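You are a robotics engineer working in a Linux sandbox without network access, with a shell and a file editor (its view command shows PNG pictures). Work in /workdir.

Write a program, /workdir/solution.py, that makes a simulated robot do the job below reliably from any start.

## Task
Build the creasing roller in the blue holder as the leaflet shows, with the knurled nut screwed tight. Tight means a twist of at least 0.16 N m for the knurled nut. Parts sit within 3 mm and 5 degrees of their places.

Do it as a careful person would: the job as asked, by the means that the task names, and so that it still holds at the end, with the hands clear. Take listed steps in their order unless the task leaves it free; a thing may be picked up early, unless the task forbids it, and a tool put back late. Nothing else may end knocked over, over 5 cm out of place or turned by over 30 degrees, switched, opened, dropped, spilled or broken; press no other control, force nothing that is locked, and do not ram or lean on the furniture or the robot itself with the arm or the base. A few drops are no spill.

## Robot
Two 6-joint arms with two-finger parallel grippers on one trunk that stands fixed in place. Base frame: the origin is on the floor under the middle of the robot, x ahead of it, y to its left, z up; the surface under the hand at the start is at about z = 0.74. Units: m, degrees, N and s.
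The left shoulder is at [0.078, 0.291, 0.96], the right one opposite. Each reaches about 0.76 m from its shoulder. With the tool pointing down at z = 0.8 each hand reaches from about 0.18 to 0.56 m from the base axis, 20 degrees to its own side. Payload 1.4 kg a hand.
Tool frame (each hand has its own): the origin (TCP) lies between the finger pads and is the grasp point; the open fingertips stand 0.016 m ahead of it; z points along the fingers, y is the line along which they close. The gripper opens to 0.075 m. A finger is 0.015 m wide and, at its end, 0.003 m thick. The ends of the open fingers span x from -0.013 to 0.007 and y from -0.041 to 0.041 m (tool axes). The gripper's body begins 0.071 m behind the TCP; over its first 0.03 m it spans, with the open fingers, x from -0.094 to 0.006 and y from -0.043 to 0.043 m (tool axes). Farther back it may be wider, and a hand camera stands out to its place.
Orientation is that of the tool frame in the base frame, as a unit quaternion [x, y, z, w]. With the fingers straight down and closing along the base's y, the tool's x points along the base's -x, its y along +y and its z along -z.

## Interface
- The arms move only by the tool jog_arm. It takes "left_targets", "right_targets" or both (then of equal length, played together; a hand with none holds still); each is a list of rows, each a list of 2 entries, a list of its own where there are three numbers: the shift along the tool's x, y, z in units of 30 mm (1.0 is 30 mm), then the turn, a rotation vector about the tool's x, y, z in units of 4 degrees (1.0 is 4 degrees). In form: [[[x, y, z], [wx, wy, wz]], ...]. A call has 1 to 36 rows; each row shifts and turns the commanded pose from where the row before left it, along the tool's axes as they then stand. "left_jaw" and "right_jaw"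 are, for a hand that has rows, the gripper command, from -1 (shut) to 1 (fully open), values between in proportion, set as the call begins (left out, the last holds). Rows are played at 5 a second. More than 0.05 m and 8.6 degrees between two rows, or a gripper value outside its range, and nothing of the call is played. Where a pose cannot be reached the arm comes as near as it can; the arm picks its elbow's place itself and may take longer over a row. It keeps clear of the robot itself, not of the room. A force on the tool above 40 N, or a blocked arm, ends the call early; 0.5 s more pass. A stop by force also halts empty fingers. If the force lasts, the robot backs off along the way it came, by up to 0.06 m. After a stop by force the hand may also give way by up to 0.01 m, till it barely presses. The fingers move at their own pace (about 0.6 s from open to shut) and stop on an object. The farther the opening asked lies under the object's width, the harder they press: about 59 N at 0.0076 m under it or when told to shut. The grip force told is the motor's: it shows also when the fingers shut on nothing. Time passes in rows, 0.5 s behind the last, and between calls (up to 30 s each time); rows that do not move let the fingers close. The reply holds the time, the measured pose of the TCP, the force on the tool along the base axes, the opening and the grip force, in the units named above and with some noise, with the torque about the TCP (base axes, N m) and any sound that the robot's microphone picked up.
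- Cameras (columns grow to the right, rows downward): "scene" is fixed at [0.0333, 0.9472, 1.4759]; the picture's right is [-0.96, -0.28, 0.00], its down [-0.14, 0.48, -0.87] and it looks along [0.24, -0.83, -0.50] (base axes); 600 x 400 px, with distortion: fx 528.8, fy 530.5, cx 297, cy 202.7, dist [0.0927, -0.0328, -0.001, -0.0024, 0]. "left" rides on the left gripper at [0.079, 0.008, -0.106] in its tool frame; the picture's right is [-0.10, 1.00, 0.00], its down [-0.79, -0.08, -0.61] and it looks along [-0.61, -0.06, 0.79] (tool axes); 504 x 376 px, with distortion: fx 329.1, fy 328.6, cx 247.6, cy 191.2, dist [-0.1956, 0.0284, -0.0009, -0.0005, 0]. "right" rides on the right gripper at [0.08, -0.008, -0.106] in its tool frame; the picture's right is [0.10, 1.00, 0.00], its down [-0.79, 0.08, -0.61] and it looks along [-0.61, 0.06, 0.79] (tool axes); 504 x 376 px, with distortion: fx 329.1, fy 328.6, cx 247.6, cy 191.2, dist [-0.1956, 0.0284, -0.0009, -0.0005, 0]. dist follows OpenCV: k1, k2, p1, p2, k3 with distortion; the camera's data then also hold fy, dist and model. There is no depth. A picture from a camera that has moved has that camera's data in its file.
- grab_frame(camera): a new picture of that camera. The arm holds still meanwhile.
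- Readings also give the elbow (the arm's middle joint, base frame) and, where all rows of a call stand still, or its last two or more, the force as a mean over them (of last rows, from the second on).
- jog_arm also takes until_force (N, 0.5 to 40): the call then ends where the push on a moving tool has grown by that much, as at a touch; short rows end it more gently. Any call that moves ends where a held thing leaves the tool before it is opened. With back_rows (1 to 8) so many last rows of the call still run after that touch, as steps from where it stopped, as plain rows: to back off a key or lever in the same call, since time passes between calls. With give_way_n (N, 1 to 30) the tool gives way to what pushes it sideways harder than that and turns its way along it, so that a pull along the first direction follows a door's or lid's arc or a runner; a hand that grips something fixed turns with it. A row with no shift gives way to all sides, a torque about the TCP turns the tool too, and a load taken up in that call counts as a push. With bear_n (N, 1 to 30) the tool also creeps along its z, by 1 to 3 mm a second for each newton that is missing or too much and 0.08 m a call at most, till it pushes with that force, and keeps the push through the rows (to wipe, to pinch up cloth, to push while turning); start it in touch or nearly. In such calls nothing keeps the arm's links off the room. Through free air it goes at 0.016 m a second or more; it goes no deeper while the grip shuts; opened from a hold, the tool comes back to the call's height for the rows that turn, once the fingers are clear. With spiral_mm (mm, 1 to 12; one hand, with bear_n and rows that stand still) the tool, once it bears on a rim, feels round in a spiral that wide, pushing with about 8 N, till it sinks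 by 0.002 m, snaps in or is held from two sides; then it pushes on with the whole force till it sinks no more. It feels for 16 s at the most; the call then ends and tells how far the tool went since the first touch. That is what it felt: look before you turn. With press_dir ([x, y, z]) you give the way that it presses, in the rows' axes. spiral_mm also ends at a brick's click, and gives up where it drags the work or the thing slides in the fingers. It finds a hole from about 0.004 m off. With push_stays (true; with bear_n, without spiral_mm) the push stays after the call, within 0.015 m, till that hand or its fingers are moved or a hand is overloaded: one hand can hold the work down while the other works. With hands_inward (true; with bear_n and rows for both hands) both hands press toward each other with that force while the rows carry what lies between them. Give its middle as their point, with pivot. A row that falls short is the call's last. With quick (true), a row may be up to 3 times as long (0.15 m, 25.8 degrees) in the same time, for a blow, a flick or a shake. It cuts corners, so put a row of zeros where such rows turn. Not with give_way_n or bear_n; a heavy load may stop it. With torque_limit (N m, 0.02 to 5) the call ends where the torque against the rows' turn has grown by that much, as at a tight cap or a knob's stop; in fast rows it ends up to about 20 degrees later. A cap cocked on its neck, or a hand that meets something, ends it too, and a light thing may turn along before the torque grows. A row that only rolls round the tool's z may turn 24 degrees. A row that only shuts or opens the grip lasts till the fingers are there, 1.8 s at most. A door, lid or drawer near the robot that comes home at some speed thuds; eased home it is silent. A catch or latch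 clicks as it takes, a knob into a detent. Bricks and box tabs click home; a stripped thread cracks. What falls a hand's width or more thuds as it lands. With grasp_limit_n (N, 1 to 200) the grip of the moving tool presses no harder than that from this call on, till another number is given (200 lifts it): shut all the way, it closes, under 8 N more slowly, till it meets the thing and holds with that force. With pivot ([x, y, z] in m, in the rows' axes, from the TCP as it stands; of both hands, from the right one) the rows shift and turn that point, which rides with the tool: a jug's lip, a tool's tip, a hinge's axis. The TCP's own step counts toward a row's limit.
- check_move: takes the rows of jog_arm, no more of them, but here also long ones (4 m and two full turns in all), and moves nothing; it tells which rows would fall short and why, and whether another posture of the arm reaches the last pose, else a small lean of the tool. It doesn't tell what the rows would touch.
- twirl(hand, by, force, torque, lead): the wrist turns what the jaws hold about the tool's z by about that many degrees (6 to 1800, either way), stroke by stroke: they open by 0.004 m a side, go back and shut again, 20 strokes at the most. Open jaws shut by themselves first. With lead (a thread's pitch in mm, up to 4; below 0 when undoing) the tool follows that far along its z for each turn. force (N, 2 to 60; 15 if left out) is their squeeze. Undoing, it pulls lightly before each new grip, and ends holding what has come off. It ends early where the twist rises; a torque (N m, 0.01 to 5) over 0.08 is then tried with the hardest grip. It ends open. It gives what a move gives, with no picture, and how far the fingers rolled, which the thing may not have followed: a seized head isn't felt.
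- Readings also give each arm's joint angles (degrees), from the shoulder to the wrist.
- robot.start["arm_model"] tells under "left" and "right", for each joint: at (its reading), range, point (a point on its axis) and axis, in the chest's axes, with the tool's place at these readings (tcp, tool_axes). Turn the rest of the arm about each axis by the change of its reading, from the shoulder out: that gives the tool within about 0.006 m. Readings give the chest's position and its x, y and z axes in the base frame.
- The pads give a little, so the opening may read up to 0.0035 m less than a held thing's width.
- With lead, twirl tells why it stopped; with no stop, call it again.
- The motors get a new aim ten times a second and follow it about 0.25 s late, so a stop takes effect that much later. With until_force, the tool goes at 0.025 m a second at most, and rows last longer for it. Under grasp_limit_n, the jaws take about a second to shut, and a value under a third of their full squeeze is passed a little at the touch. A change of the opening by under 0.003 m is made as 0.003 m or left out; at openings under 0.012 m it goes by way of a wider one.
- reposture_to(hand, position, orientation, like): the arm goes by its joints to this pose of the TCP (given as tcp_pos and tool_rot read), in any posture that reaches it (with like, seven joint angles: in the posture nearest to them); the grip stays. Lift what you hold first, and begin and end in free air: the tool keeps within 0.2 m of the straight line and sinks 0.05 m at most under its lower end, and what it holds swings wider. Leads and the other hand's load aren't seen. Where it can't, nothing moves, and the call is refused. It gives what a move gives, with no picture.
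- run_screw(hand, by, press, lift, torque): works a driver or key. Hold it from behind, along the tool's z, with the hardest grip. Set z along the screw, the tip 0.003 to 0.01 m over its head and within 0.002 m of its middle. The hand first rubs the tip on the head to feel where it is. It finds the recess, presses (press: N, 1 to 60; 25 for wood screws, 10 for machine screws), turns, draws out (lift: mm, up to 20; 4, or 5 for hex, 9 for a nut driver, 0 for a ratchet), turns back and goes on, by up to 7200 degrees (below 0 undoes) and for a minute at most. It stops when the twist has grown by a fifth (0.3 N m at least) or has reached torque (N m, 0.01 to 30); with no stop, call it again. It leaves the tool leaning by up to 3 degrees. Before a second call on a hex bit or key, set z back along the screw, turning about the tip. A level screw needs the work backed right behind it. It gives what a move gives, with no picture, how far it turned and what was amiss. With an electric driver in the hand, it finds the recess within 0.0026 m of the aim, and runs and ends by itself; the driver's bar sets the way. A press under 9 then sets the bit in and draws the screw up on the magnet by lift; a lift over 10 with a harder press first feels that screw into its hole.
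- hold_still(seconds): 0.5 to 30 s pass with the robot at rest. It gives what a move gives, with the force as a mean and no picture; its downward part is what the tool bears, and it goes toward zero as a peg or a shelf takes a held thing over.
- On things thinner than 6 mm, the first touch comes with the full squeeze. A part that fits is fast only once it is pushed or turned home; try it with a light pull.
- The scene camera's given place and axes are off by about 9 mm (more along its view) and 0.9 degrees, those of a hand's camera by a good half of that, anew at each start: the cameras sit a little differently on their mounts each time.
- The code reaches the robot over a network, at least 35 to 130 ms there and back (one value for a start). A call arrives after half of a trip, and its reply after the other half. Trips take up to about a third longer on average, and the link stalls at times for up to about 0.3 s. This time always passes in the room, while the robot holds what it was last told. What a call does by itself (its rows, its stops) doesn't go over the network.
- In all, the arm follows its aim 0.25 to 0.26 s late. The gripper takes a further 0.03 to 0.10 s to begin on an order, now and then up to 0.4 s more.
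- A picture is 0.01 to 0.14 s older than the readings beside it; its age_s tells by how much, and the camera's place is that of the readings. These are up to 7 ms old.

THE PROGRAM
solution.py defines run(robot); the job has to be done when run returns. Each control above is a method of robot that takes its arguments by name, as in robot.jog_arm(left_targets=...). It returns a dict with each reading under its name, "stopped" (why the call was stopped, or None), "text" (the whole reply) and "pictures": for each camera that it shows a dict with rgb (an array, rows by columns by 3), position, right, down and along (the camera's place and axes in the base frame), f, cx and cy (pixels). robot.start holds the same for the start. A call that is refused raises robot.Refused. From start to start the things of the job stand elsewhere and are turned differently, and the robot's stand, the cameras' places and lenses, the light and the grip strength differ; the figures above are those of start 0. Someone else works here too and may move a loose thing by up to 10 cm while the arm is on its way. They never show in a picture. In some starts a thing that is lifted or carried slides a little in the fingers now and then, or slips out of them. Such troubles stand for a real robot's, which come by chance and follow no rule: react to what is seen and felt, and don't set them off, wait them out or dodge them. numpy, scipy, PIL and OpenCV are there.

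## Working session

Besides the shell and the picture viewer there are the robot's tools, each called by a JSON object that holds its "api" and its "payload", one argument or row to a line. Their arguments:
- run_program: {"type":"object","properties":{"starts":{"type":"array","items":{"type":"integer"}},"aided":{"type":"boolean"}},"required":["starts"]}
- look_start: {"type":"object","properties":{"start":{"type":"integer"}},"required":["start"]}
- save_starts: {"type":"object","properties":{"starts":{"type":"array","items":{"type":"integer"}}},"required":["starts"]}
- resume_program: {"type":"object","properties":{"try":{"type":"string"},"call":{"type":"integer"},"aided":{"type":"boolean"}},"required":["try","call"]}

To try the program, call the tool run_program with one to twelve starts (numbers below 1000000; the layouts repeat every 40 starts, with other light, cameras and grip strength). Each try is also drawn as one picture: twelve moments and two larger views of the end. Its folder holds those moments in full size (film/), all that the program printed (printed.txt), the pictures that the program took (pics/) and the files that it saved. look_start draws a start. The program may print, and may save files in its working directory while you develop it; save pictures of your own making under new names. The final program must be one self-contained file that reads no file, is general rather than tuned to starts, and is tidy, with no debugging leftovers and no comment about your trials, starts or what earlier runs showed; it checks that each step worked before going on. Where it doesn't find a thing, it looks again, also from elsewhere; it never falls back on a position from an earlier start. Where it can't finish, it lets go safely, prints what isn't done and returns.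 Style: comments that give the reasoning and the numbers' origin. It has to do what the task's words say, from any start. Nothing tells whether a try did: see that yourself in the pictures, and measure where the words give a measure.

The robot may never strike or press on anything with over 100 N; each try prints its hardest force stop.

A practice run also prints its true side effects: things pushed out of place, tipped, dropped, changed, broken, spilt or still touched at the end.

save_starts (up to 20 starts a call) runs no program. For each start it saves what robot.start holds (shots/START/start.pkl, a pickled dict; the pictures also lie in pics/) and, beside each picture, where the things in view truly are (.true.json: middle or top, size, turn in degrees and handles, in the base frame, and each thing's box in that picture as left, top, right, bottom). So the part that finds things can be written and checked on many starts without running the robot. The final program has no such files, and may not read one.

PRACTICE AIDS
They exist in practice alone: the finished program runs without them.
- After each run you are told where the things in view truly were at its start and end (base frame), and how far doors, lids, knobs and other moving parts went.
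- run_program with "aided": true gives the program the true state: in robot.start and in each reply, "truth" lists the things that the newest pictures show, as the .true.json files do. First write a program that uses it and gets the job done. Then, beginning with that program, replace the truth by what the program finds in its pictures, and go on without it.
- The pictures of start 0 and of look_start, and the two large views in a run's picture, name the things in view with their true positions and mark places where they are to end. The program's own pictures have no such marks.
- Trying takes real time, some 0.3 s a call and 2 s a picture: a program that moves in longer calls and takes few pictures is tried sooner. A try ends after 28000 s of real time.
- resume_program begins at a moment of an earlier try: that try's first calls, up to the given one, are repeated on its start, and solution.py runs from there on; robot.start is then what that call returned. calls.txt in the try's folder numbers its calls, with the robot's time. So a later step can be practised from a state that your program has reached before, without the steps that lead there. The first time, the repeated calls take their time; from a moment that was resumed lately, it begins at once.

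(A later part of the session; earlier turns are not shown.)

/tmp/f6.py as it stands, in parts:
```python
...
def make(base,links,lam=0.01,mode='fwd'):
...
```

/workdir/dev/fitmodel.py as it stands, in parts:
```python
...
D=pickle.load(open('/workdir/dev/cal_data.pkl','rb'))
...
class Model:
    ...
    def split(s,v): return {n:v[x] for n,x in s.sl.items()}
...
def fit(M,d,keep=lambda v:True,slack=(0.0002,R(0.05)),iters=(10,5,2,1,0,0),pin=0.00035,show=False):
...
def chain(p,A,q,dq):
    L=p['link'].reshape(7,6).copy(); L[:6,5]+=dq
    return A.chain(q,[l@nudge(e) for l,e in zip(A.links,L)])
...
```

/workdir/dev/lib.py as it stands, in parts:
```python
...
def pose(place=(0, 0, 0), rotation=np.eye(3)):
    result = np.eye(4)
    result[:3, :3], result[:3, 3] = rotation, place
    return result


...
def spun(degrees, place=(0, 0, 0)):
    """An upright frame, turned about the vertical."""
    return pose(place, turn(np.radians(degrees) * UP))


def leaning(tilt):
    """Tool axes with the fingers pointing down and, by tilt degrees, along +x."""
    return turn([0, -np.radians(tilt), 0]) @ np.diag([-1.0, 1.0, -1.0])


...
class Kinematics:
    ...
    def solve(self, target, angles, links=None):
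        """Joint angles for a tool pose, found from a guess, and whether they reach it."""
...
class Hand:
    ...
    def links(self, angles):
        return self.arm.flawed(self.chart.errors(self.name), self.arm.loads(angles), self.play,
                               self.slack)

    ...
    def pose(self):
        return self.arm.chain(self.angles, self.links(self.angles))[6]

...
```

```bash
cd /workdir; cat src/f_steps.py src/z_dev.py
```

```text
# ----------------------------------------------------------------------------------------
# The job itself.
# ----------------------------------------------------------------------------------------
BACK = pose((-0.05, 0, 0.03))   # the way by which open fingers leave the spindle
TRIES = 8
# A hand that leans by more than 30 degrees sees too little of the bore in its fingers to aim
# it. A ring that needs such a lean, or one toward the robot, is first put down elsewhere.
DIRECT_TILTS = (10, 15, 20, 0, 25, 30)
ALL_TILTS = (10, 0, 20, -10, 30, 35, -20, 40, 45, 50)


class Job(Bench):

    # -- Holding ---------------------------------------------------------------------------

    def measure_held(self, hand, level=None):
        """Takes a picture and brings the grip up to date with it; returns the picture.

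        The thing's circle shows in which direction from the camera it lies. How far away is
        told by its level, where it stands on something, and else by a clear change of size.
        """
        photo, held = self.look(hand), hand.held
        tool, eye, height = hand.tool_in(photo), photo.camera.pose[:3, 3], held.kind.height
        frame = tool @ inverse(held.grip) @ pose(height * UP)
        fit = photo.find_circle(frame, held.radius, held.inside, 0.012)
        if fit.support < 0.65 or abs(fit.values[2] / held.radius - 1) > 0.15:
            note("  held?", fit.values * 1e3, fit.support, truth(self, held.kind.name))
            raise Trouble("the %s sits badly in the fingers" % held.kind.name)
        middle = apply(frame, (*fit.values[:2], 0))
        if level is not None:
            scale = (level + height - eye[2]) / (middle[2] - eye[2])
            held.radius = fit.values[2] * scale
        else:
            scale = held.radius / fit.values[2]
            scale = scale if abs(scale - 1) > 0.02 else 1
        shift = apply(inverse(frame), eye + scale * (middle - eye))
        if held.kind is SPINDLE:
            # The spindle rather turns about the pads than slides across them.
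            pad = apply(held.grip, PAD)
            swing = np.cross(shift, UP) / (pad[2] - height)
            held.grip = inverse(pose(pad + shift[2] * UP, turn(swing)) @ pose(-pad)) @ held.grip
        else:
            held.grip = pose(-shift) @ held.grip
        note("  held", shift * 1e3, round(fit.values[2] * 1e3, 2), fit.support, "at",
             (tool @ inverse(held.grip))[:3, 3] * 1e3, truth(self, held.kind.name))
        return photo

    def grasp(self, hand, kind, frame, width):
        """Shuts the fingers on a thing that stands at a frame; says whether they have it."""
        hand.jaws(0)
        note("  grasp", hand.opening)
        # The pads give, so the opening reads about 1 mm less than the width.
        if abs(hand.opening + 0.001 - width) > 0.003:
            return False
        hand.held = Held(kind, inverse(frame) @ hand.pose, hand.opening)
        try:
            if kind is SPINDLE or frame[2, :3] @ hand.pose[:3, 2] < -np.cos(np.radians(33)):
                self.measure_held(hand, frame[2, 3])
        except Trouble:
            return False
        return True

    def set_down(self, hand, spot, yaw):
        """Stands what the hand holds on the mat."""
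        held = hand.held
        self.travel(hand, spun(yaw, spot + 0.04 * UP) @ held.grip)
        hand.slide(spun(yaw, spot + 0.015 * UP) @ held.grip, 0.008)
        hand.sink(spun(yaw, spot - 0.01 * UP) @ held.grip, push=0.007)
        hand.jaws(held.width + 0.02)
        hand.slide(raised(hand.pose, 0.05), 0.01)
        self.look(hand)

    def sits(self, photo, kind, level):
        """Whether a picture shows a part on the spindle's axis with its bottom at a level."""
        frame = pose(self.axis(level + kind.height))
        fit = photo.fit_circle(frame, kind.radius, (4, 2.5, 1.5))
        face = sample(photo.tones, photo.camera.project(apply(frame, circle(0.0095))))
        note("  sits", kind.name, fit.values * 1e3, fit.support, has_tint(face, kind.tint).mean(),
             truth(self, kind.name))
        return (fit.support > 0.55 and np.hypot(*fit.values[:2]) < 0.003
                and abs(fit.values[2] - kind.radius) < 0.0012)

    def inspect(self, hand, kind, level):
        """The same from where the hand is and, in case of doubt, from other sides."""
        if self.sits(self.look(hand), kind, level):
            return True
        spot = self.axis(level + kind.height + 0.05)
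        for offset in (0, 35, -35):
            target = spun(hand.bearing(spot) + offset, spot) @ pose((-0.07, 0, 0)) @ holding(25, 0)
            if hand.reach(target, hand.arm.zero) is not None:
                self.travel(hand, target)
                if self.sits(self.look(hand), kind, level):
                    return True
        return False

    # -- The spindle -----------------------------------------------------------------------

    def take_spindle(self):
        near, level = self.axis(TABLE), TABLE + BLOCK.height - FOOT
        for _ in range(TRIES):
            block = self.find(BLOCK, near)
            near, plan = self.chart.place(block), self.plan_spindle(block)
            if plan is None:
                raise Trouble("no hand can take the spindle to the holder")
            hand = plan.hand
            note("spindle", hand.name, round(plan.cost, 2), round(np.degrees(np.arcsin(plan.grip[0, 2]))))

            def source():
                return self.frame(block, level) @ spun(plan.pick)

            hand.jaws(plan.opening)
            self.travel(hand, source() @ BACK @ plan.grip)
            block = self.sight(hand, block)
            if not block:
                continue
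            hand.slide(raised(source(), 0.008) @ plan.grip, 0.01)
            block = self.sight(hand, block)
            if block:
                hand.sink(source() @ plan.grip)
                hand.settle(source() @ plan.grip, 0.0007, 0.002)
                if self.grasp(hand, SPINDLE, source(), 2 * SHAFT_RADIUS):
                    self.in_block = False
                    hand.slide(raised(hand.pose, 0.045), 0.004)
                    return plan
                hand.jaws(plan.opening)
            hand.slide(hand.pose @ inverse(plan.grip) @ BACK @ plan.grip)
        raise Trouble("the spindle could not be gripped")

    def mount_spindle(self):
        plan = self.take_spindle()
        hand, held = plan.hand, plan.hand.held

        def over(lift):
            return self.frame(self.holder, HOLDER_TOP - FOOT + lift) @ spun(plan.place) @ held.grip

        self.travel(hand, over(FOOT + 0.028))
        for _ in range(TRIES):
            self.measure_held(hand)
            hand.slide(over(FOOT + 0.012), 0.005)
            hand.sink(over(FOOT + 0.003))
            self.measure_held(hand)
            hand.settle(over(FOOT + 0.003), 0.0004, 0.0025)
            note("  aimed", gap(over(0), hand.pose)[:3] * 1e3)
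            rest = hand.sink(over(FOOT - 0.008), 0.003)
            if rest > 0.004:
                self.measure_held(hand, HOLDER_TOP)
                hand.feel(0.003)
                rest = -gap(hand.pose, over(FOOT - 0.008))[2]
                note("  felt", rest * 1e3)
            if rest < 0.004 and hand.sink(over(-0.001), 0.005) < 0.005:
                break
            hand.slide(raised(hand.pose, 0.02), 0.005)
        else:
            raise Trouble("the spindle's foot would not go into the socket")
        hand.jaws(plan.opening)
        hand.slide(over(0) @ inverse(held.grip) @ BACK @ held.grip, 0.01)
        self.built = [(FLANGE_RADIUS, HOLDER_TOP - FOOT + FLANGE), (SHAFT_RADIUS, TIP_LEVEL)]
        if not self.inspect(hand, SPINDLE, HOLDER_TOP - FOOT):
            raise Trouble("the spindle does not stand in the holder")

    # -- The rings -------------------------------------------------------------------------

    def pick(self, mark, plan):
        """Takes a ring off the mat; says whether the hand has it."""
        hand, kind = plan.hand, mark.kind

        def source():
            return spun(plan.pick, self.frame(mark)[:3, 3])

        def clear():
            return mark and self.stance(hand, source(), plan.grip, (0,), plan.opening - 0.002,
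                                        self.posts(mark)) is not None

        hand.jaws(plan.opening)
        self.travel(hand, raised(source(), 0.05) @ plan.grip)
        mark = self.sight(hand, mark)
        if not clear():
            return False
        hand.slide(raised(source(), kind.height / 2 + 0.012) @ plan.grip, 0.008)
        mark = self.sight(hand, mark)
        if clear():
            hand.sink(source() @ plan.grip, 0.008)
            hand.settle(source() @ plan.grip, 0.001, 0.002)
            mark.gone = True
            if not self.grasp(hand, kind, source(), 2 * kind.radius):
                hand.jaws(plan.opening)
        hand.slide(raised(hand.pose, max(TABLE + 0.06 - hand.pose[2, 3], 0.001)), 0.01)
        return hand.held is not None

    def fetch(self, kind):
        """Gets a ring into a hand that can bring it over the spindle; returns the plan."""
        near = self.last_place
        for _ in range(TRIES):
            mark = self.find(kind, near)
            near, spot = self.chart.place(mark), None
            plan = self.plan_ring(mark, self.axis(TIP_LEVEL), (0.022, -0.05), DIRECT_TILTS)
            if plan is None:
                spot = self.free_spot(HANDY)
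                plan = self.plan_ring(mark, spot, (0.04, 0), ALL_TILTS)
            if plan is None:
                raise Trouble("no hand can get at the %s" % kind.name)
            note(kind.name, plan.hand.name, round(plan.cost, 2), round(np.degrees(np.arcsin(plan.grip[0, 2]))), spot)
            if self.pick(mark, plan):
                if spot is None:
                    return plan
                self.set_down(plan.hand, spot, plan.place)
                near = spot
        raise Trouble("the %s could not be gripped" % kind.name)

    def thread_on(self, plan, level):
        """Brings the held ring over the tip and down the spindle, as near to a level as it goes."""
        hand, held = plan.hand, plan.hand.held
        kind = held.kind

        def over(lift, side=0.0):
            return spun(plan.place, self.axis(TIP_LEVEL)) @ pose((0, side, lift)) @ held.grip

        self.travel(hand, over(0.022, kind.radius + 0.018))
        for attempt in range(TRIES):
            if attempt % 2 == 0:
                # From beside it, one picture shows both the ring and the tip.
                hand.slide(over(0.022, kind.radius + 0.018), 0.01)
                tip = find_tip(self.measure_held(hand), self.axis(TIP_LEVEL))
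                if tip is not None:
                    self.tip_shift += tip - self.axis(TIP_LEVEL)
                note("  tip", tip is not None, self.tip_shift * 1e3, self.axis(TIP_LEVEL) * 1e3, truth(self, "spindle"))
                hand.slide(over(0.022), 0.01)
            hand.slide(over(0.013), 0.005)
            hand.sink(over(0.004))
            self.measure_held(hand)
            hand.settle(over(0.004), 0.0005, 0.0025)
            note("  aimed", gap(over(0), hand.pose)[:3] * 1e3)
            if hand.sink(over(-0.009), 0.003) < 0.004:
                break
            note("  on the tip")
            self.measure_held(hand, TIP_LEVEL)
            hand.slide(over(0.022), 0.005)
        else:
            raise Trouble("the %s would not go over the tip" % kind.name)
        # The tip must stay 5 mm short of the gripper's body; the ring slides the rest.
        depth = min(TIP_LEVEL - level - 0.001,
                    apply(held.grip, PAD)[2] - 0.076 / held.grip[2, 2] - 0.011)
        rest = hand.sink(over(-min(depth, 0.03)), 0.005), hand.sink(over(-depth), 0.012)
        note("  down", np.array(rest) * 1e3, round(depth, 4))
        hand.jaws(2 * kind.radius + 0.016)
        hand.slide(hand.pose @ inverse(held.grip) @ BACK @ held.grip, 0.01)

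    def stack(self, kind):
        level = TIP_LEVEL - NUT_ENTRY if kind is NUT else self.built[-2][1]
        self.last_place = HANDY
        for _ in range(TRIES):
            try:
                plan = self.fetch(kind)
                hand = plan.hand
                self.thread_on(plan, level)
            except Slipped as slip:
                print(slip)
                hand = min(self.hands, key=lambda h: h.opening)
                self.last_place = hand.pose[:3, 3]
                hand.jaws(WIDE)
                hand.slide(raised(hand.pose, 0.03), 0.01)
            if self.inspect(hand, kind, level):
                self.built.insert(-1, (kind.radius, level + kind.height))
                return
        raise Trouble("the %s would not stay on the spindle" % kind.name)

    # -- The nut ---------------------------------------------------------------------------

    def screw_nut(self):
        hand, grip, first, last = self.plan_strokes()
        note("strokes", hand.name, round(np.degrees(np.arcsin(grip[0, 2]))), first, last)
        seat, turned, snug = self.built[-3][1], 0.0, False

        def at(yaw, lift=0.0):
            level = max(TIP_LEVEL - NUT_ENTRY - PITCH * turned / 360, seat)
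            return spun(yaw, self.axis(TIP_LEVEL) + (level + lift - TIP_LEVEL) * UP) @ grip

        def yaw_now():
            frame = hand.pose @ inverse(grip)
            return np.degrees(np.arctan2(frame[1, 0], frame[0, 0]))

        middle = (first + last) / 2
        hand.jaws(NUT_OPENING)
        self.travel(hand, at(middle, 0.03))
        self.look(hand)
        hand.slide(at(middle, 0.008), 0.008)
        hand.sink(at(middle))
        # The nut has about six turns to go, and up to one more before its thread takes.
        while turned < 10 * 360:
            yaws = np.linspace(yaw_now(), first, int(abs(first - yaw_now()) / 7) + 2)
            hand.follow([hand.pose] + [at(yaw) for yaw in yaws[1:]])
            self.look(hand)
            hand.settle(at(first), 0.001, 0.0015, 3)
            hand.jaws(0)
            if abs(hand.opening - 2 * NUT.radius) > 0.003:
                raise Trouble("the fingers missed the nut")
            if snug and self.tighten(hand, [at(yaw) for yaw in np.arange(first, last, -3)[:25]]):
                break
            if not snug:
                # Aiming 2 mm low presses the nut into its thread with about 2 N.
                snug = not hand.follow([at(first)] + [at(yaw, -0.002 - PITCH * (first - yaw) / 360)
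                                                      for yaw in np.arange(first - 6, last - 1, -6)],
                                       torque_limit=0.2)
            else:
                snug = False
            note("  stroke", round(turned), round(yaw_now()), gap(at(yaw_now()), hand.pose)[:3] * 1e3,
                 hand.reply[hand.name + "_ft_torque"], snug, truth(self, NUT.name))
            turned += first - yaw_now()
            hand.jaws(NUT_OPENING)
        else:
            raise Trouble("the nut turns without getting tight")
        hand.jaws(NUT_OPENING)
        hand.slide(raised(hand.pose, 0.03), 0.01)
        if not self.inspect(hand, NUT, seat):
            raise Trouble("the nut is stiff, but not down on the collar")

    def tighten(self, hand, poses):
        """Turns on in small steps; says whether the twist has passed 0.16 N m for sure."""
        twists = []
        for step in zip(poses, poses[1:]):
            hand.follow(step)
            twists.append(hand.reply[hand.name + "_ft_torque"][2])
            # The wrist's friction adds up to 0.1 N m to the reading.
            if min(twists[-2:]) > 0.45:
                break
        note("  twists", twists)
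        return np.median(twists[-3:]) > 0.27

    def let_go(self):
        """Leaves nothing in the fingers, and both hands out of the way."""
        for hand in self.hands:
            if hand.held:
                spot = self.free_spot(HANDY)
                self.set_down(hand, spot, hand.bearing(spot))
            elif hand.opening < WIDE - 0.002:
                hand.jaws(min(hand.opening + 0.012, WIDE))
            self.park(hand)


def run(robot):
    job = Job(robot)
    steps = [("look the bench over", job.survey),
             ("put the spindle into the holder", job.mount_spindle),
             *[("put the %s on" % kind.name, partial(job.stack, kind)) for kind in (*STACK, NUT)],
             ("screw the nut tight", job.screw_nut),
             ("take the hands away", job.let_go)]
    for number, (name, step) in enumerate(steps):
        try:
            step()
            mark_step(job, number)
        except (Trouble, robot.Refused) as trouble:
            print("Could not %s: %s." % (name, trouble))
            print("Not done: %s." % "; ".join(name for name, _ in steps[number:]))
            try:
                job.let_go()
            except (Trouble, robot.Refused) as trouble:
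                print("Could not take the hands away: %s." % trouble)
            return
    print("The creasing roller is built and its nut is tight.")


# DEV ONLY
NOTES = []
ROBOT = [None]


def note(*words):
    with open("notes.txt", "a") as f:
        print(len(getattr(ROBOT[0], "log", [0])) - 1, *words, file=f)


def truth(job, name):
    name = {"spindle": "steel spindle"}.get(name, name)
    return [(t["centre"], t["tilt"], t["yaw"]) for t in getattr(ROBOT[0], "truth", None) or [] if t["name"] == name]


def mark_step(job, number):
    import pickle
    robot = job.hands[0].robot
    for h in job.hands:
        h.robot = None
    pickle.dump(job, open("job_%d.pkl" % number, "wb"))
    for h in job.hands:
        h.robot = robot
    note("checkpoint", number, robot.log[-1][2].get("clock"))
```

```bash
cd /workdir; cat /tmp/f6.py; echo ------; cat dev/fitmodel.py; echo ------; cat dev/tap.py; echo -----; cat dev/ed.py; echo ----; cat dev/t_diag.py; echo ----; cat dev/t_plan.py; ls dev runs | head -150
```

```text
import sys; sys.path.insert(0,'/workdir/dev')
from fitmodel import *
def jac(A,q):
    F=A.chain(q); ax=F[:6,:3,2]; return np.hstack([np.cross(ax,F[6,:3,3]-F[:6,:3,3]),ax]).T
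cache={}
def gainm(A,q,lam):
    k=(id(A),q.tobytes(),lam)
    if k not in cache: J=jac(A,q); cache[k]=(J.T@np.linalg.inv(J@J.T+lam**2*np.eye(6)))[:,:3]
    return cache[k]
def make(base,links,lam=0.01,mode='fwd'):
    L=LINK.copy().reshape(7,6)
    if not links: L[1:]=1e-8
    L[0,:3]=0.002 if base&1 else 1e-8
    if not base&2: L[0,3:]=1e-8
    def fn(p,A,q,loads,play):
        c=p['mmc']+np.array([0.246*p['off'][3],0,0])
        if mode=='shift': return pose(c)@old(p,A,q,loads,play)
        return old(p,A,q+gainm(A,q,lam)@c,loads,play)
    return Model(dict(link=(0,L.ravel()),mmc=(0,np.full(3,0.006)),off=(0,R([.6,.5,.5,3,3,3])),flex=(R([0,0.04,0.03,0.35,1.25,0]),R([1e-7,0.05,0.05,0.15,0.3,1e-7])),play=(R([-0.11,-0.02,-0.01,0,-0.04,-0.02]),R([0.06]+[0.03]*4+[1e-7])),seat=SEAT),fn)
if __name__=='__main__':
  for k in sys.argv[1].split(','):
    out=[]
    for a in sys.argv[2:]:
        M=eval('make(%s)'%a); cache.clear(); F=fit(M,D[k],iters=(30,10,5,2,1,0,0)); out.append('%5.0f/%.2f'%(F['ev'],np.median(F['raw'])))
    print(k,*out,flush=True)
------
import sys,pickle; sys.path.insert(0,'/workdir/dev')
from lib import *
np.set_printoptions(precision=2,suppress=True,linewidth=190)
D=pickle.load(open('/workdir/dev/cal_data.pkl','rb'))
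R=np.radians
class Model:
    """blocks: name -> (usual, spread)"""
    def __init__(s,blocks,fn):
        s.names=list(blocks); s.usual=np.concatenate([np.ravel(np.broadcast_to(b[0],np.shape(b[1]))) for b in blocks.values()]); s.spread=np.concatenate([np.ravel(b[1]) for b in blocks.values()])
        e=np.cumsum([np.size(b[1]) for b in blocks.values()]); s.sl={n:slice(x-np.size(b[1]),x) for (n,b),x in zip(blocks.items(),e)}; s.fn=fn; s.n=len(s.usual)
    def split(s,v): return {n:v[x] for n,x in s.sl.items()}
    def cam(s,v,A,q,loads,play):
        p=s.split(v); return s.fn(p,A,q,loads,play)@A.seat@nudge(p['seat'])
def fit(M,d,keep=lambda v:True,slack=(0.0002,R(0.05)),iters=(10,5,2,1,0,0),pin=0.00035,show=False):
    arms={n:Kinematics(d['start'],n) for n in ('left','right')}; off={'left':0,'right':M.n}
    data=[v for v in d['data']]; use=[keep(v) for v in data]
    keys=sorted({o[0] for v in data for o in v[4]}); ki={k:2*M.n+3*i for i,k in enumerate(keys)}
    prior=np.concatenate([M.usual,M.usual]+[(*k[1],k[2]) for k in keys]); spread=np.concatenate([M.spread,M.spread]+[(pin*(3 if k[0]=='holder' else 1),)*2+(0.03,) for k in keys])
    x=prior.copy(); loads=[arms[v[0]].loads(v[1]) for v in data]; S=np.diag(np.repeat(slack,3)**-2.); sl=np.zeros((len(data),6))
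    live=np.flatnonzero(M.spread>1e-7)
    for it,tol in enumerate(iters):
        H=np.diag(spread**-2.); g=(prior-x)/spread**2; cost=(((x-prior)/spread)**2).sum(); pc=cost; fol=[]; raw=[]
        for n,A in arms.items():
            cam=Camera(d['start']['pictures'][n]); i0=off[n]+M.sl['seat'].start
            def f(e): cam.pose=A.seat@nudge(e); return cam.project(Map.FINGERTIPS).ravel()
            e=x[i0:i0+6]; f0=f(e); Jt=np.stack([(f(e+1e-6*u)-f0)/1e-6 for u in np.eye(6)],1); r=np.ravel(d['tips'][n])-f0
            H[i0:i0+6,i0:i0+6]+=Jt.T@Jt/.09; g[i0:i0+6]+=Jt.T@r/.09; cost+=r@r/.09
        for vi,(n,q,play,cam,obs) in enumerate(data):
            A=arms[n]; v=x[off[n]:off[n]+M.n]; c0=M.cam(v,A,q,loads[vi],play)
            pts=np.vstack([apply(placed(x[ki[o[0]]:ki[o[0]]+3]),o[1]) for o in obs]); px,nm,sg=(np.concatenate([o[k] for o in obs]) for k in (2,3,4))
            cam.pose=c0; r0=((px-cam.project(pts))*nm).sum(1); w0=1/sg**2; raw.append(np.sqrt((w0*r0**2).sum()/w0.sum()))
            if not use[vi]: continue
            mo=np.zeros((6,M.n))
            for j in live:
                u=v.copy(); u[j]+=1e-5; c=M.cam(u,A,q,loads[vi],play); dR=c[:3,:3]@c0[:3,:3].T
                mo[:,j]=np.r_[c[:3,3]-c0[:3,3],(dR[2,1]-dR[1,2])/2,(dR[0,2]-dR[2,0])/2,(dR[1,0]-dR[0,1])/2]/1e-5
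            cam.pose=moved(c0,sl[vi]); r=((px-cam.project(pts))*nm).sum(1)
            bp=np.einsum('ni,nij->nj',nm,cam.slope(pts)); bc=np.hstack([-bp,np.cross(bp,pts-cam.pose[:3,3])])
            Jv=np.zeros((len(r),len(x))); Jv[:,off[n]:off[n]+M.n]=bc@mo; a=0
            for o in obs:
                b=a+len(o[1]); i=ki[o[0]]; sp=pts[a:b,:2]-x[i:i+2]; Jv[a:b,i:i+3]=np.c_[bp[a:b,:2],bp[a:b,1]*sp[:,0]-bp[a:b,0]*sp[:,1]]; a=b
            w=1/sg**2/(1+(r/3)**2/(sg**2+tol**2))**2; cost+=(r**2/sg**2/(1+(r/3/sg)**2)).sum()+sl[vi]@S@sl[vi]
            own=np.linalg.inv(bc.T*w@bc+S); sh=bc.T*w@Jv; op=bc.T*w@r-S@sl[vi]
            H+=Jv.T*w@Jv-sh.T@own@sh; g+=Jv.T*w@r-sh.T@own@op; fol.append((vi,own@op,own@sh))
        st=np.linalg.solve(H,g); x+=st
        for vi,a,b in fol: sl[vi]+=a-b@st
    sd=np.sqrt(np.diag(np.linalg.inv(H))); ev=cost+np.linalg.slogdet(H*np.outer(spread,spread))[1]
    raw=np.array(raw); use=np.array(use)
    return dict(x=x,sd=sd,cost=cost,pc=pc,ev=ev,raw=raw,use=use,off=off,arms=arms,data=data,sl=sl,H=H,loads=loads)
def report(M,F,names=()):
    print('  evidence %.0f cost %.0f prior %.0f  raw px: used med %.2f rms %.2f'%(F['ev'],F['cost'],F['pc'],np.median(F['raw'][F['use']]),np.sqrt(np.mean(F['raw'][F['use']]**2))), 'unused med %.2f'%np.median(F['raw'][~F['use']]) if (~F['use']).any() else '')
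    for n in names:
        for a,o in F['off'].items():
            sc=np.tile([1e3]*3+[57.3]*3,(M.sl[n].stop-M.sl[n].start)//6) if n in('seat','link') else 1e3 if n.startswith('mm') else 1 if n.startswith('k') else 57.3
            print('    ',n,a[0],F['x'][o:o+M.n][M.sl[n]]*sc,'+-',F['sd'][o:o+M.n][M.sl[n]]*sc)
LINK=np.c_[np.outer([0.005]+[0.001]*6,[1,1,1]),R(np.outer([1.0]+[0.25]*6,[1,1])),np.zeros(7)+1e-8].ravel()
SEAT=(0,np.array([0.005]*3+[0.008]*3))
def chain(p,A,q,dq):
    L=p['link'].reshape(7,6).copy(); L[:6,5]+=dq
    return A.chain(q,[l@nudge(e) for l,e in zip(A.links,L)])
def old(p,A,q,loads,play): return chain(p,A,q,p['off']+p['flex']*loads+p['play']*play)[6]
OLD=Model(dict(link=(0,LINK),off=(0,R([.8,.8,.8,2.2,2.2,2.5])),flex=(R([0,0.04,0.03,0.35,1.25,0]),R([0.05,0.05,0.05,0.15,0.3,0.15])),play=(R([-0.11,-0.02,-0.01,0,-0.04,-0.02]),R([0.06]+[0.03]*5)),seat=SEAT),old)
def two(p,A,q,loads,play):
    dq=p['off']+p['flex']*loads+p['play']*play
    T=chain(p,A,q,dq)[6]; T[:3,:3]=chain(p,A,q,dq+p['toff']+p['tflex']*loads+p['tplay']*play)[6][:3,:3]; return T
TWO=Model(dict(link=(0,LINK),off=(0,R([.8,.8,.8,2.2,2.2,2.5])),flex=(0,R([0.1,0.1,0.1,0.5,1.5,0.15])),play=(0,R([0.1]+[0.05]*5)),
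   toff=(0,R([3,1e-7,1e-7,4,3,1e-7])),tflex=(0,R([1e-7,.2,.2,1,1.5,1e-7])),tplay=(0,R([0.1]*6)),seat=SEAT),two)
if __name__=='__main__':
    for k in sys.argv[1:]:
        keep=lambda v: not (k=='20' and v[0]=='right' and v[1][2]<R(56))
        print(k,'old'); report(OLD,fit(OLD,D[k],keep),('off',))
        print(k,'two'); report(TWO,fit(TWO,D[k],keep),('off','toff','flex','tflex','play','tplay','seat'))
------
import pickle, sys, os, traceback
import numpy as np
np.set_printoptions(precision=2,suppress=True,linewidth=170)
class Tap:
    """Logs all calls so that a run can be replayed offline."""
    def __init__(s,robot): s._r=robot; s.start=robot.start; s.Refused=robot.Refused; s.log=[('start',{},robot.start)]; s.truth=robot.start.get('truth')
    def __getattr__(s,n):
        f=getattr(s._r,n)
        def call(**k):
            r=f(**k); s.log.append((n,k,r))
            if r.get('truth'): s.truth=r['truth']
            return r
        return call
    def save(s): pickle.dump(s.log,open('log.pkl','wb'))
class End(BaseException): pass
class Replay:
    class Refused(Exception): pass
    def __init__(s,run,upto=10**9): s.all=pickle.load(open(f'/workdir/runs/{run}/log.pkl','rb')); s.start=s.all[0][2]; s.log=s.all[:1]; s.upto=min(upto,len(s.all)-1); s.truth=s.start.get('truth')
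    def __getattr__(s,n):
        def call(**k):
            i=len(s.log)
            if i>s.upto or s.all[i][0]!=n: raise End(i,n)
            s.log.append(s.all[i]); r=s.all[i][2]
            if r.get('truth'): s.truth=r['truth']
            return r
        return call
    def save(s): pass
class Hybrid(Tap):
    """Answers the first calls from an earlier run's log, then goes on with the real robot."""
    def __init__(s,robot,run,upto):
        s.old=pickle.load(open(f'/workdir/runs/{run}/log.pkl','rb'))[:upto+1]; s._r=robot; s.Refused=robot.Refused; s.start=s.old[0][2]; s.log=s.old[:1]; s.truth=s.start.get('truth')
    def skip(s): s.log=list(s.old)
    def __getattr__(s,n):
        def call(**k):
            i=len(s.log)
            if i<len(s.old):
                assert s.old[i][0]==n,(i,n); k,r=s.old[i][1:]
            else: r=getattr(s._r,n)(**k)
            s.log.append((n,k,r))
            if r.get('truth'): s.truth=r['truth']
            return r
        return call
def tr(robot,name): return [(x['centre'],x['tilt'],x.get('yaw')) for x in robot.truth or [] if x['name']==name]
def checkpoint(J,robot,tag):
    J.robot=None
    for h in J.hands: h.robot=None
    pickle.dump(J,open(f'job_{tag}.pkl','wb')); print('checkpoint',tag,len(robot.log)-1)
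    J.robot=robot
    for h in J.hands: h.robot=robot
def restore(robot,run,tag):
    J=pickle.load(open(f'/workdir/runs/{run}/job_{tag}.pkl','rb')); J.robot=robot
    for h in J.hands: h.robot=robot
    import lib
    K={k.name:k for k in lib.STACK+(lib.NUT,lib.HOLDER,lib.BLOCK)}
    for m in J.chart.marks: m.kind=K[m.kind.name]
    return J
def extra(r): return [l for l in r['text'].split('\n') if not l.startswith(('left','right','chest','clock','truth'))]
-----
def sub(path, old, new, count=1):
    path='/workdir/src/'+path
    s=open(path).read()
    assert s.count(old)>=1,(path,old)
    open(path,'w').write(s.replace(old,new,count))
def between(path, a, b, new):
    path='/workdir/src/'+path
    s=open(path).read(); i=s.index(a); j=s.index(b,i) if b else len(s)
    open(path,'w').write(s[:i]+new+s[j:])
----
import sys,time; sys.path.insert(0,'/workdir/dev')
import lib; from lib import *
from tap import *
run=sys.argv[1]; upto=int(sys.argv[2]); r=Replay(run,upto); lib.ROBOT[0]=r
lib.note=lambda *w: print(len(r.log)-1,*w); lib.mark_step=lambda *a: None
def show(J,view,tag):
    out=[]
    if view.sightings:
        mis=np.split(J.chart.misfit(view)[0],np.cumsum([len(s.points) for _,s in view.sightings])[:-1])
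        out=['%s#%d(%.2f)'%(m.kind.name[:5],J.chart.marks.index(m),np.sqrt(np.mean(e**2))) for (m,_),e in zip(view.sightings,mis)]
    print(tag,view.name,*out,'slack',np.degrees(view.slack))
def marks(J):
    for i,m in enumerate(J.chart.marks): print('   ',i,m.kind.name,J.chart.place(m)*(1e3,1e3,57.3),m.seen,'gone' if m.gone else '')
oc=Bench.survey
def survey(J):
    oc(J)
    for v in J.chart.views: show(J,v,'S')
    marks(J); lib.JOB=J
Bench.survey=survey
ol=Bench.look
def look(J,h):
    p=ol(J,h); show(J,J.chart.views[-1],len(r.log)-1); return p
Bench.look=look
try: lib.run(r)
except End as e: print('end',e)
marks(lib.JOB)
----
import sys,time; sys.path.insert(0,'/workdir/dev')
from lib import *
import pickle
L=pickle.load(open('/workdir/dev/layouts.pkl','rb'))
K={k.name:k for k in STACK+(NUT,BLOCK)}
class R: pass
def make(n):
    r=R(); r.start=pickle.load(open(f'/workdir/shots/{n}/start.pkl','rb')); J=Job(r)
    def add(kind,x,y,a):
        m=Mark(kind,len(J.chart.values)); J.chart.marks.append(m); J.chart.values=np.append(J.chart.values,(x,y,a)); m.seen=1; return m
    J.holder=add(HOLDER,*L[n]['holder'],0)
    for t in L[n]['things']:
        if t['name'] in K: add(K[t['name']],*t['centre'][:2],np.radians((t['yaw']+45)%90-45))
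    J.front=((0.0,),(0.68,))
    xs,ys=np.arange(0.15,0.9,0.005),np.arange(-.6,.6,0.005)
    J.mat=(np.stack(np.broadcast_arrays(xs[:,None],ys[None],TABLE),-1),np.full((len(xs),len(ys)),0.1))
    return J
if __name__=='__main__':
  for n in map(int,sys.argv[1:]):
    J=make(n); t0=time.time(); out=[]
    tl=lambda g: round(np.degrees(np.arcsin(g[0,2])))
    if J.marks(BLOCK):
        p=J.plan_spindle(J.marks(BLOCK)[0]); out.append('sp %s%d'%(p.hand.name[0],tl(p.grip)) if p else 'sp NONE')
    J.in_block=False; J.built=[(0.024,0.87),(0.006,TIP_LEVEL)]
    for kind in STACK+(NUT,):
        if not J.marks(kind): out.append('?'); continue
        m=J.marks(kind)[0]
        p=J.plan_ring(m,J.axis(TIP_LEVEL),(0.022,-0.05),DIRECT_TILTS)
        if p: out.append('%s%d'%(p.hand.name[0],tl(p.grip)))
        else:
            spot=J.free_spot(HANDY); p=J.plan_ring(m,spot,(0.04,0),ALL_TILTS)
            out.append('RELAY %s%d %s'%(p.hand.name[0],tl(p.grip),spot[:2].round(2)) if p else 'NONE')
        m.gone=True
    h,g,a,b=J.plan_strokes()
    print(n,L[n]['holder'].round(2),*out,'| nut',h.name[0],tl(g),round(a-b),'%.0fs'%(time.time()-t0),flush=True)
dev:
005_start27.map
005_start27.obs
005_start5.map
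005_start5.obs
005_start8.map
005_start8.obs
__pycache__
base.py
build.sh
cal_data.pkl
calib0.py
calib1.py
calib2.py
calib3.py
cams5.pkl
ed.py
exp_010.py
fitmodel.py
holder0.py
kin.py
lay.py
lay2.py
layouts.pkl
lib.py
main.py
mk_data.py
mk_data2.py
mont.py
pale.pkl
pale2.pkl
pics.py
plot.py
refit.py
rig.py
sheet.py
show.py
t_diag.py
t_fl.py
t_fric.py
t_geom.py
t_map.py
t_map2.py
t_pale.py
t_pale2.py
t_plan.py
t_r2.py
t_rep.py
t_seat.py
t_steady.py
t_survey.py
t_tip.py
t_true.py
tap.py
tips0.py
vis0.py

runs:
002_start1
004_start8
005_start27
005_start5
005_start8
006_start8
007_start5
008_start8
009_start8
010_start8
011_start8
012_start8
013_start8
014_start8
015_start8
016_start8
017_start8
018_start8
019_start8
020_start8
021_start8
022_start8
023_start1
023_start10
023_start20
023_start7
024_start20
025_start20
026_start20
027_start20
028_start102
028_start103
028_start104
028_start106
028_start109
028_start111
028_start113
028_start115
```

```bash
cd /workdir; cp -r src src_v2; cat > /tmp/b1.py <<'E'
import sys; sys.path.insert(0,'/tmp')
from f6 import *
M=make(2,0)
for k in ('102','104','109','113'):
    F=fit(M,D[k],iters=(30,10,5,2,1,0,0))
    for a,o in F['off'].items():
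        p=M.split(F['x'][o:o+M.n]); print(k,a,'base',np.degrees(p['link'][3:5]),'off',np.degrees(p['off']),'c',p['mmc']*1e3,'seat',p['seat']*np.repeat([1e3,57.3],3))
for a,A in F['arms'].items():
    print(a,A.links[0][:3,:3].round(2).tolist(),A.chain(A.zero)[:,:3,3].round(3).tolist(),np.degrees(A.low),np.degrees(A.high))
    for x,y,yaw,tilt in SURVEY:
        s=1 if a=='left' else -1
        q,ok=A.solve(spun(s*yaw,(x,s*y,SURVEY_LEVEL))@pose(rotation=leaning(tilt)),A.zero); print('   ',np.degrees(q).round(),ok)
E
cd /tmp; python b1.py
```

```text
102 left base [0.97 0.04] off [ 0.03  0.15  0.05 -1.66 -0.06  6.51] c [1.49 5.03 1.97] seat [-8.8  -3.44 -9.85  0.3   0.06 -0.15]
102 right base [-0.37  0.41] off [-0.64 -0.32 -0.17  2.2  -2.13  0.89] c [-1.39 -3.64 -1.8 ] seat [ 2.12  1.24 -0.61  0.08  0.52 -0.38]
104 left base [ 0.67 -0.43] off [ 0.25  0.08  0.03 -2.94  0.24  2.25] c [1.38 2.56 4.29] seat [-4.51 -1.55 -3.51 -0.21 -0.21  0.66]
104 right base [-0.8   0.19] off [ 0.25 -0.48 -0.23  3.25  0.68  4.03] c [ 0.23 -2.02 -4.85] seat [-2.73 -0.65 11.77  0.28 -0.08 -0.38]
109 left base [ 1.07 -0.58] off [-0.28  0.17 -0.22  2.86 -1.   -0.  ] c [-0.61  1.1  -2.28] seat [ 1.01 -1.66 -0.02 -0.13 -0.06  0.06]
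109 right base [-1.28  0.1 ] off [-0.4   0.26 -0.2  -1.99 -1.3  -3.16] c [ 0.59  1.73 -0.41] seat [  4.01   2.25 -11.77   0.54   0.09  -0.19]
113 left base [0.99 0.11] off [ 0.18  0.33 -0.03  1.08  0.47  1.38] c [ 1.32  1.55 -0.38] seat [-3.97 -6.03  6.85  0.08  0.42 -0.77]
113 right base [-1.13  0.3 ] off [-0.67  0.21  0.18 -3.95 -2.94  0.6 ] c [ 3.29 -4.47  3.24] seat [ 4.4   1.47 -4.46  0.28  0.09  0.32]
left [[0.0, -1.0, 0.0], [-1.0, 0.0, 0.0], [0.0, 0.0, -1.0]] [[0.06, 0.3, 0.919], [0.078, 0.291, 0.96], [0.124, 0.266, 1.219], [0.345, 0.146, 1.24], [0.38, 0.127, 1.166], [0.345, 0.146, 1.131], [0.3, 0.145, 1.0]] [-148.  -88.    2.  -88.    2. -118.] [173. 118. 175.  88. 178. 118.]
    [ 27.   5. 102.  73.  90.  12.] True
    [17. 29. 69. 72. 90.  2.] True
    [ 29.  26.  74.  73.  83. -45.] True
    [  2.  15.  92.  73. 100. -88.] True
    [27. 12. 94. 74. 90. 72.] True
    [ 29.  32.  71.  71.  71. 105.] True
    [-6. 25. 82. 75. 70. 84.] True
right [[0.0, -1.0, 0.0], [1.0, 0.0, 0.0], [0.0, 0.0, 1.0]] [[0.06, -0.3, 0.919], [0.076, -0.287, 0.96], [0.1, -0.267, 1.222], [0.294, -0.111, 1.264], [0.324, -0.086, 1.19], [0.293, -0.111, 1.155], [0.249, -0.112, 1.024]] [-148.  -88.    2.  -88.    2. -118.] [173. 118. 175.  88. 178. 118.]
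    [ 27.   5. 102.  73.  90.  12.] True
    [17. 29. 69. 72. 90.  2.] True
    [ 29.  26.  74.  73.  83. -45.] True
    [  2.  15.  92.  73. 100. -88.] True
    [27. 12. 94. 74. 90. 72.] True
    [ 29.  32.  71.  71.  71. 105.] True
    [-6. 25. 82. 75. 70. 84.] True
```

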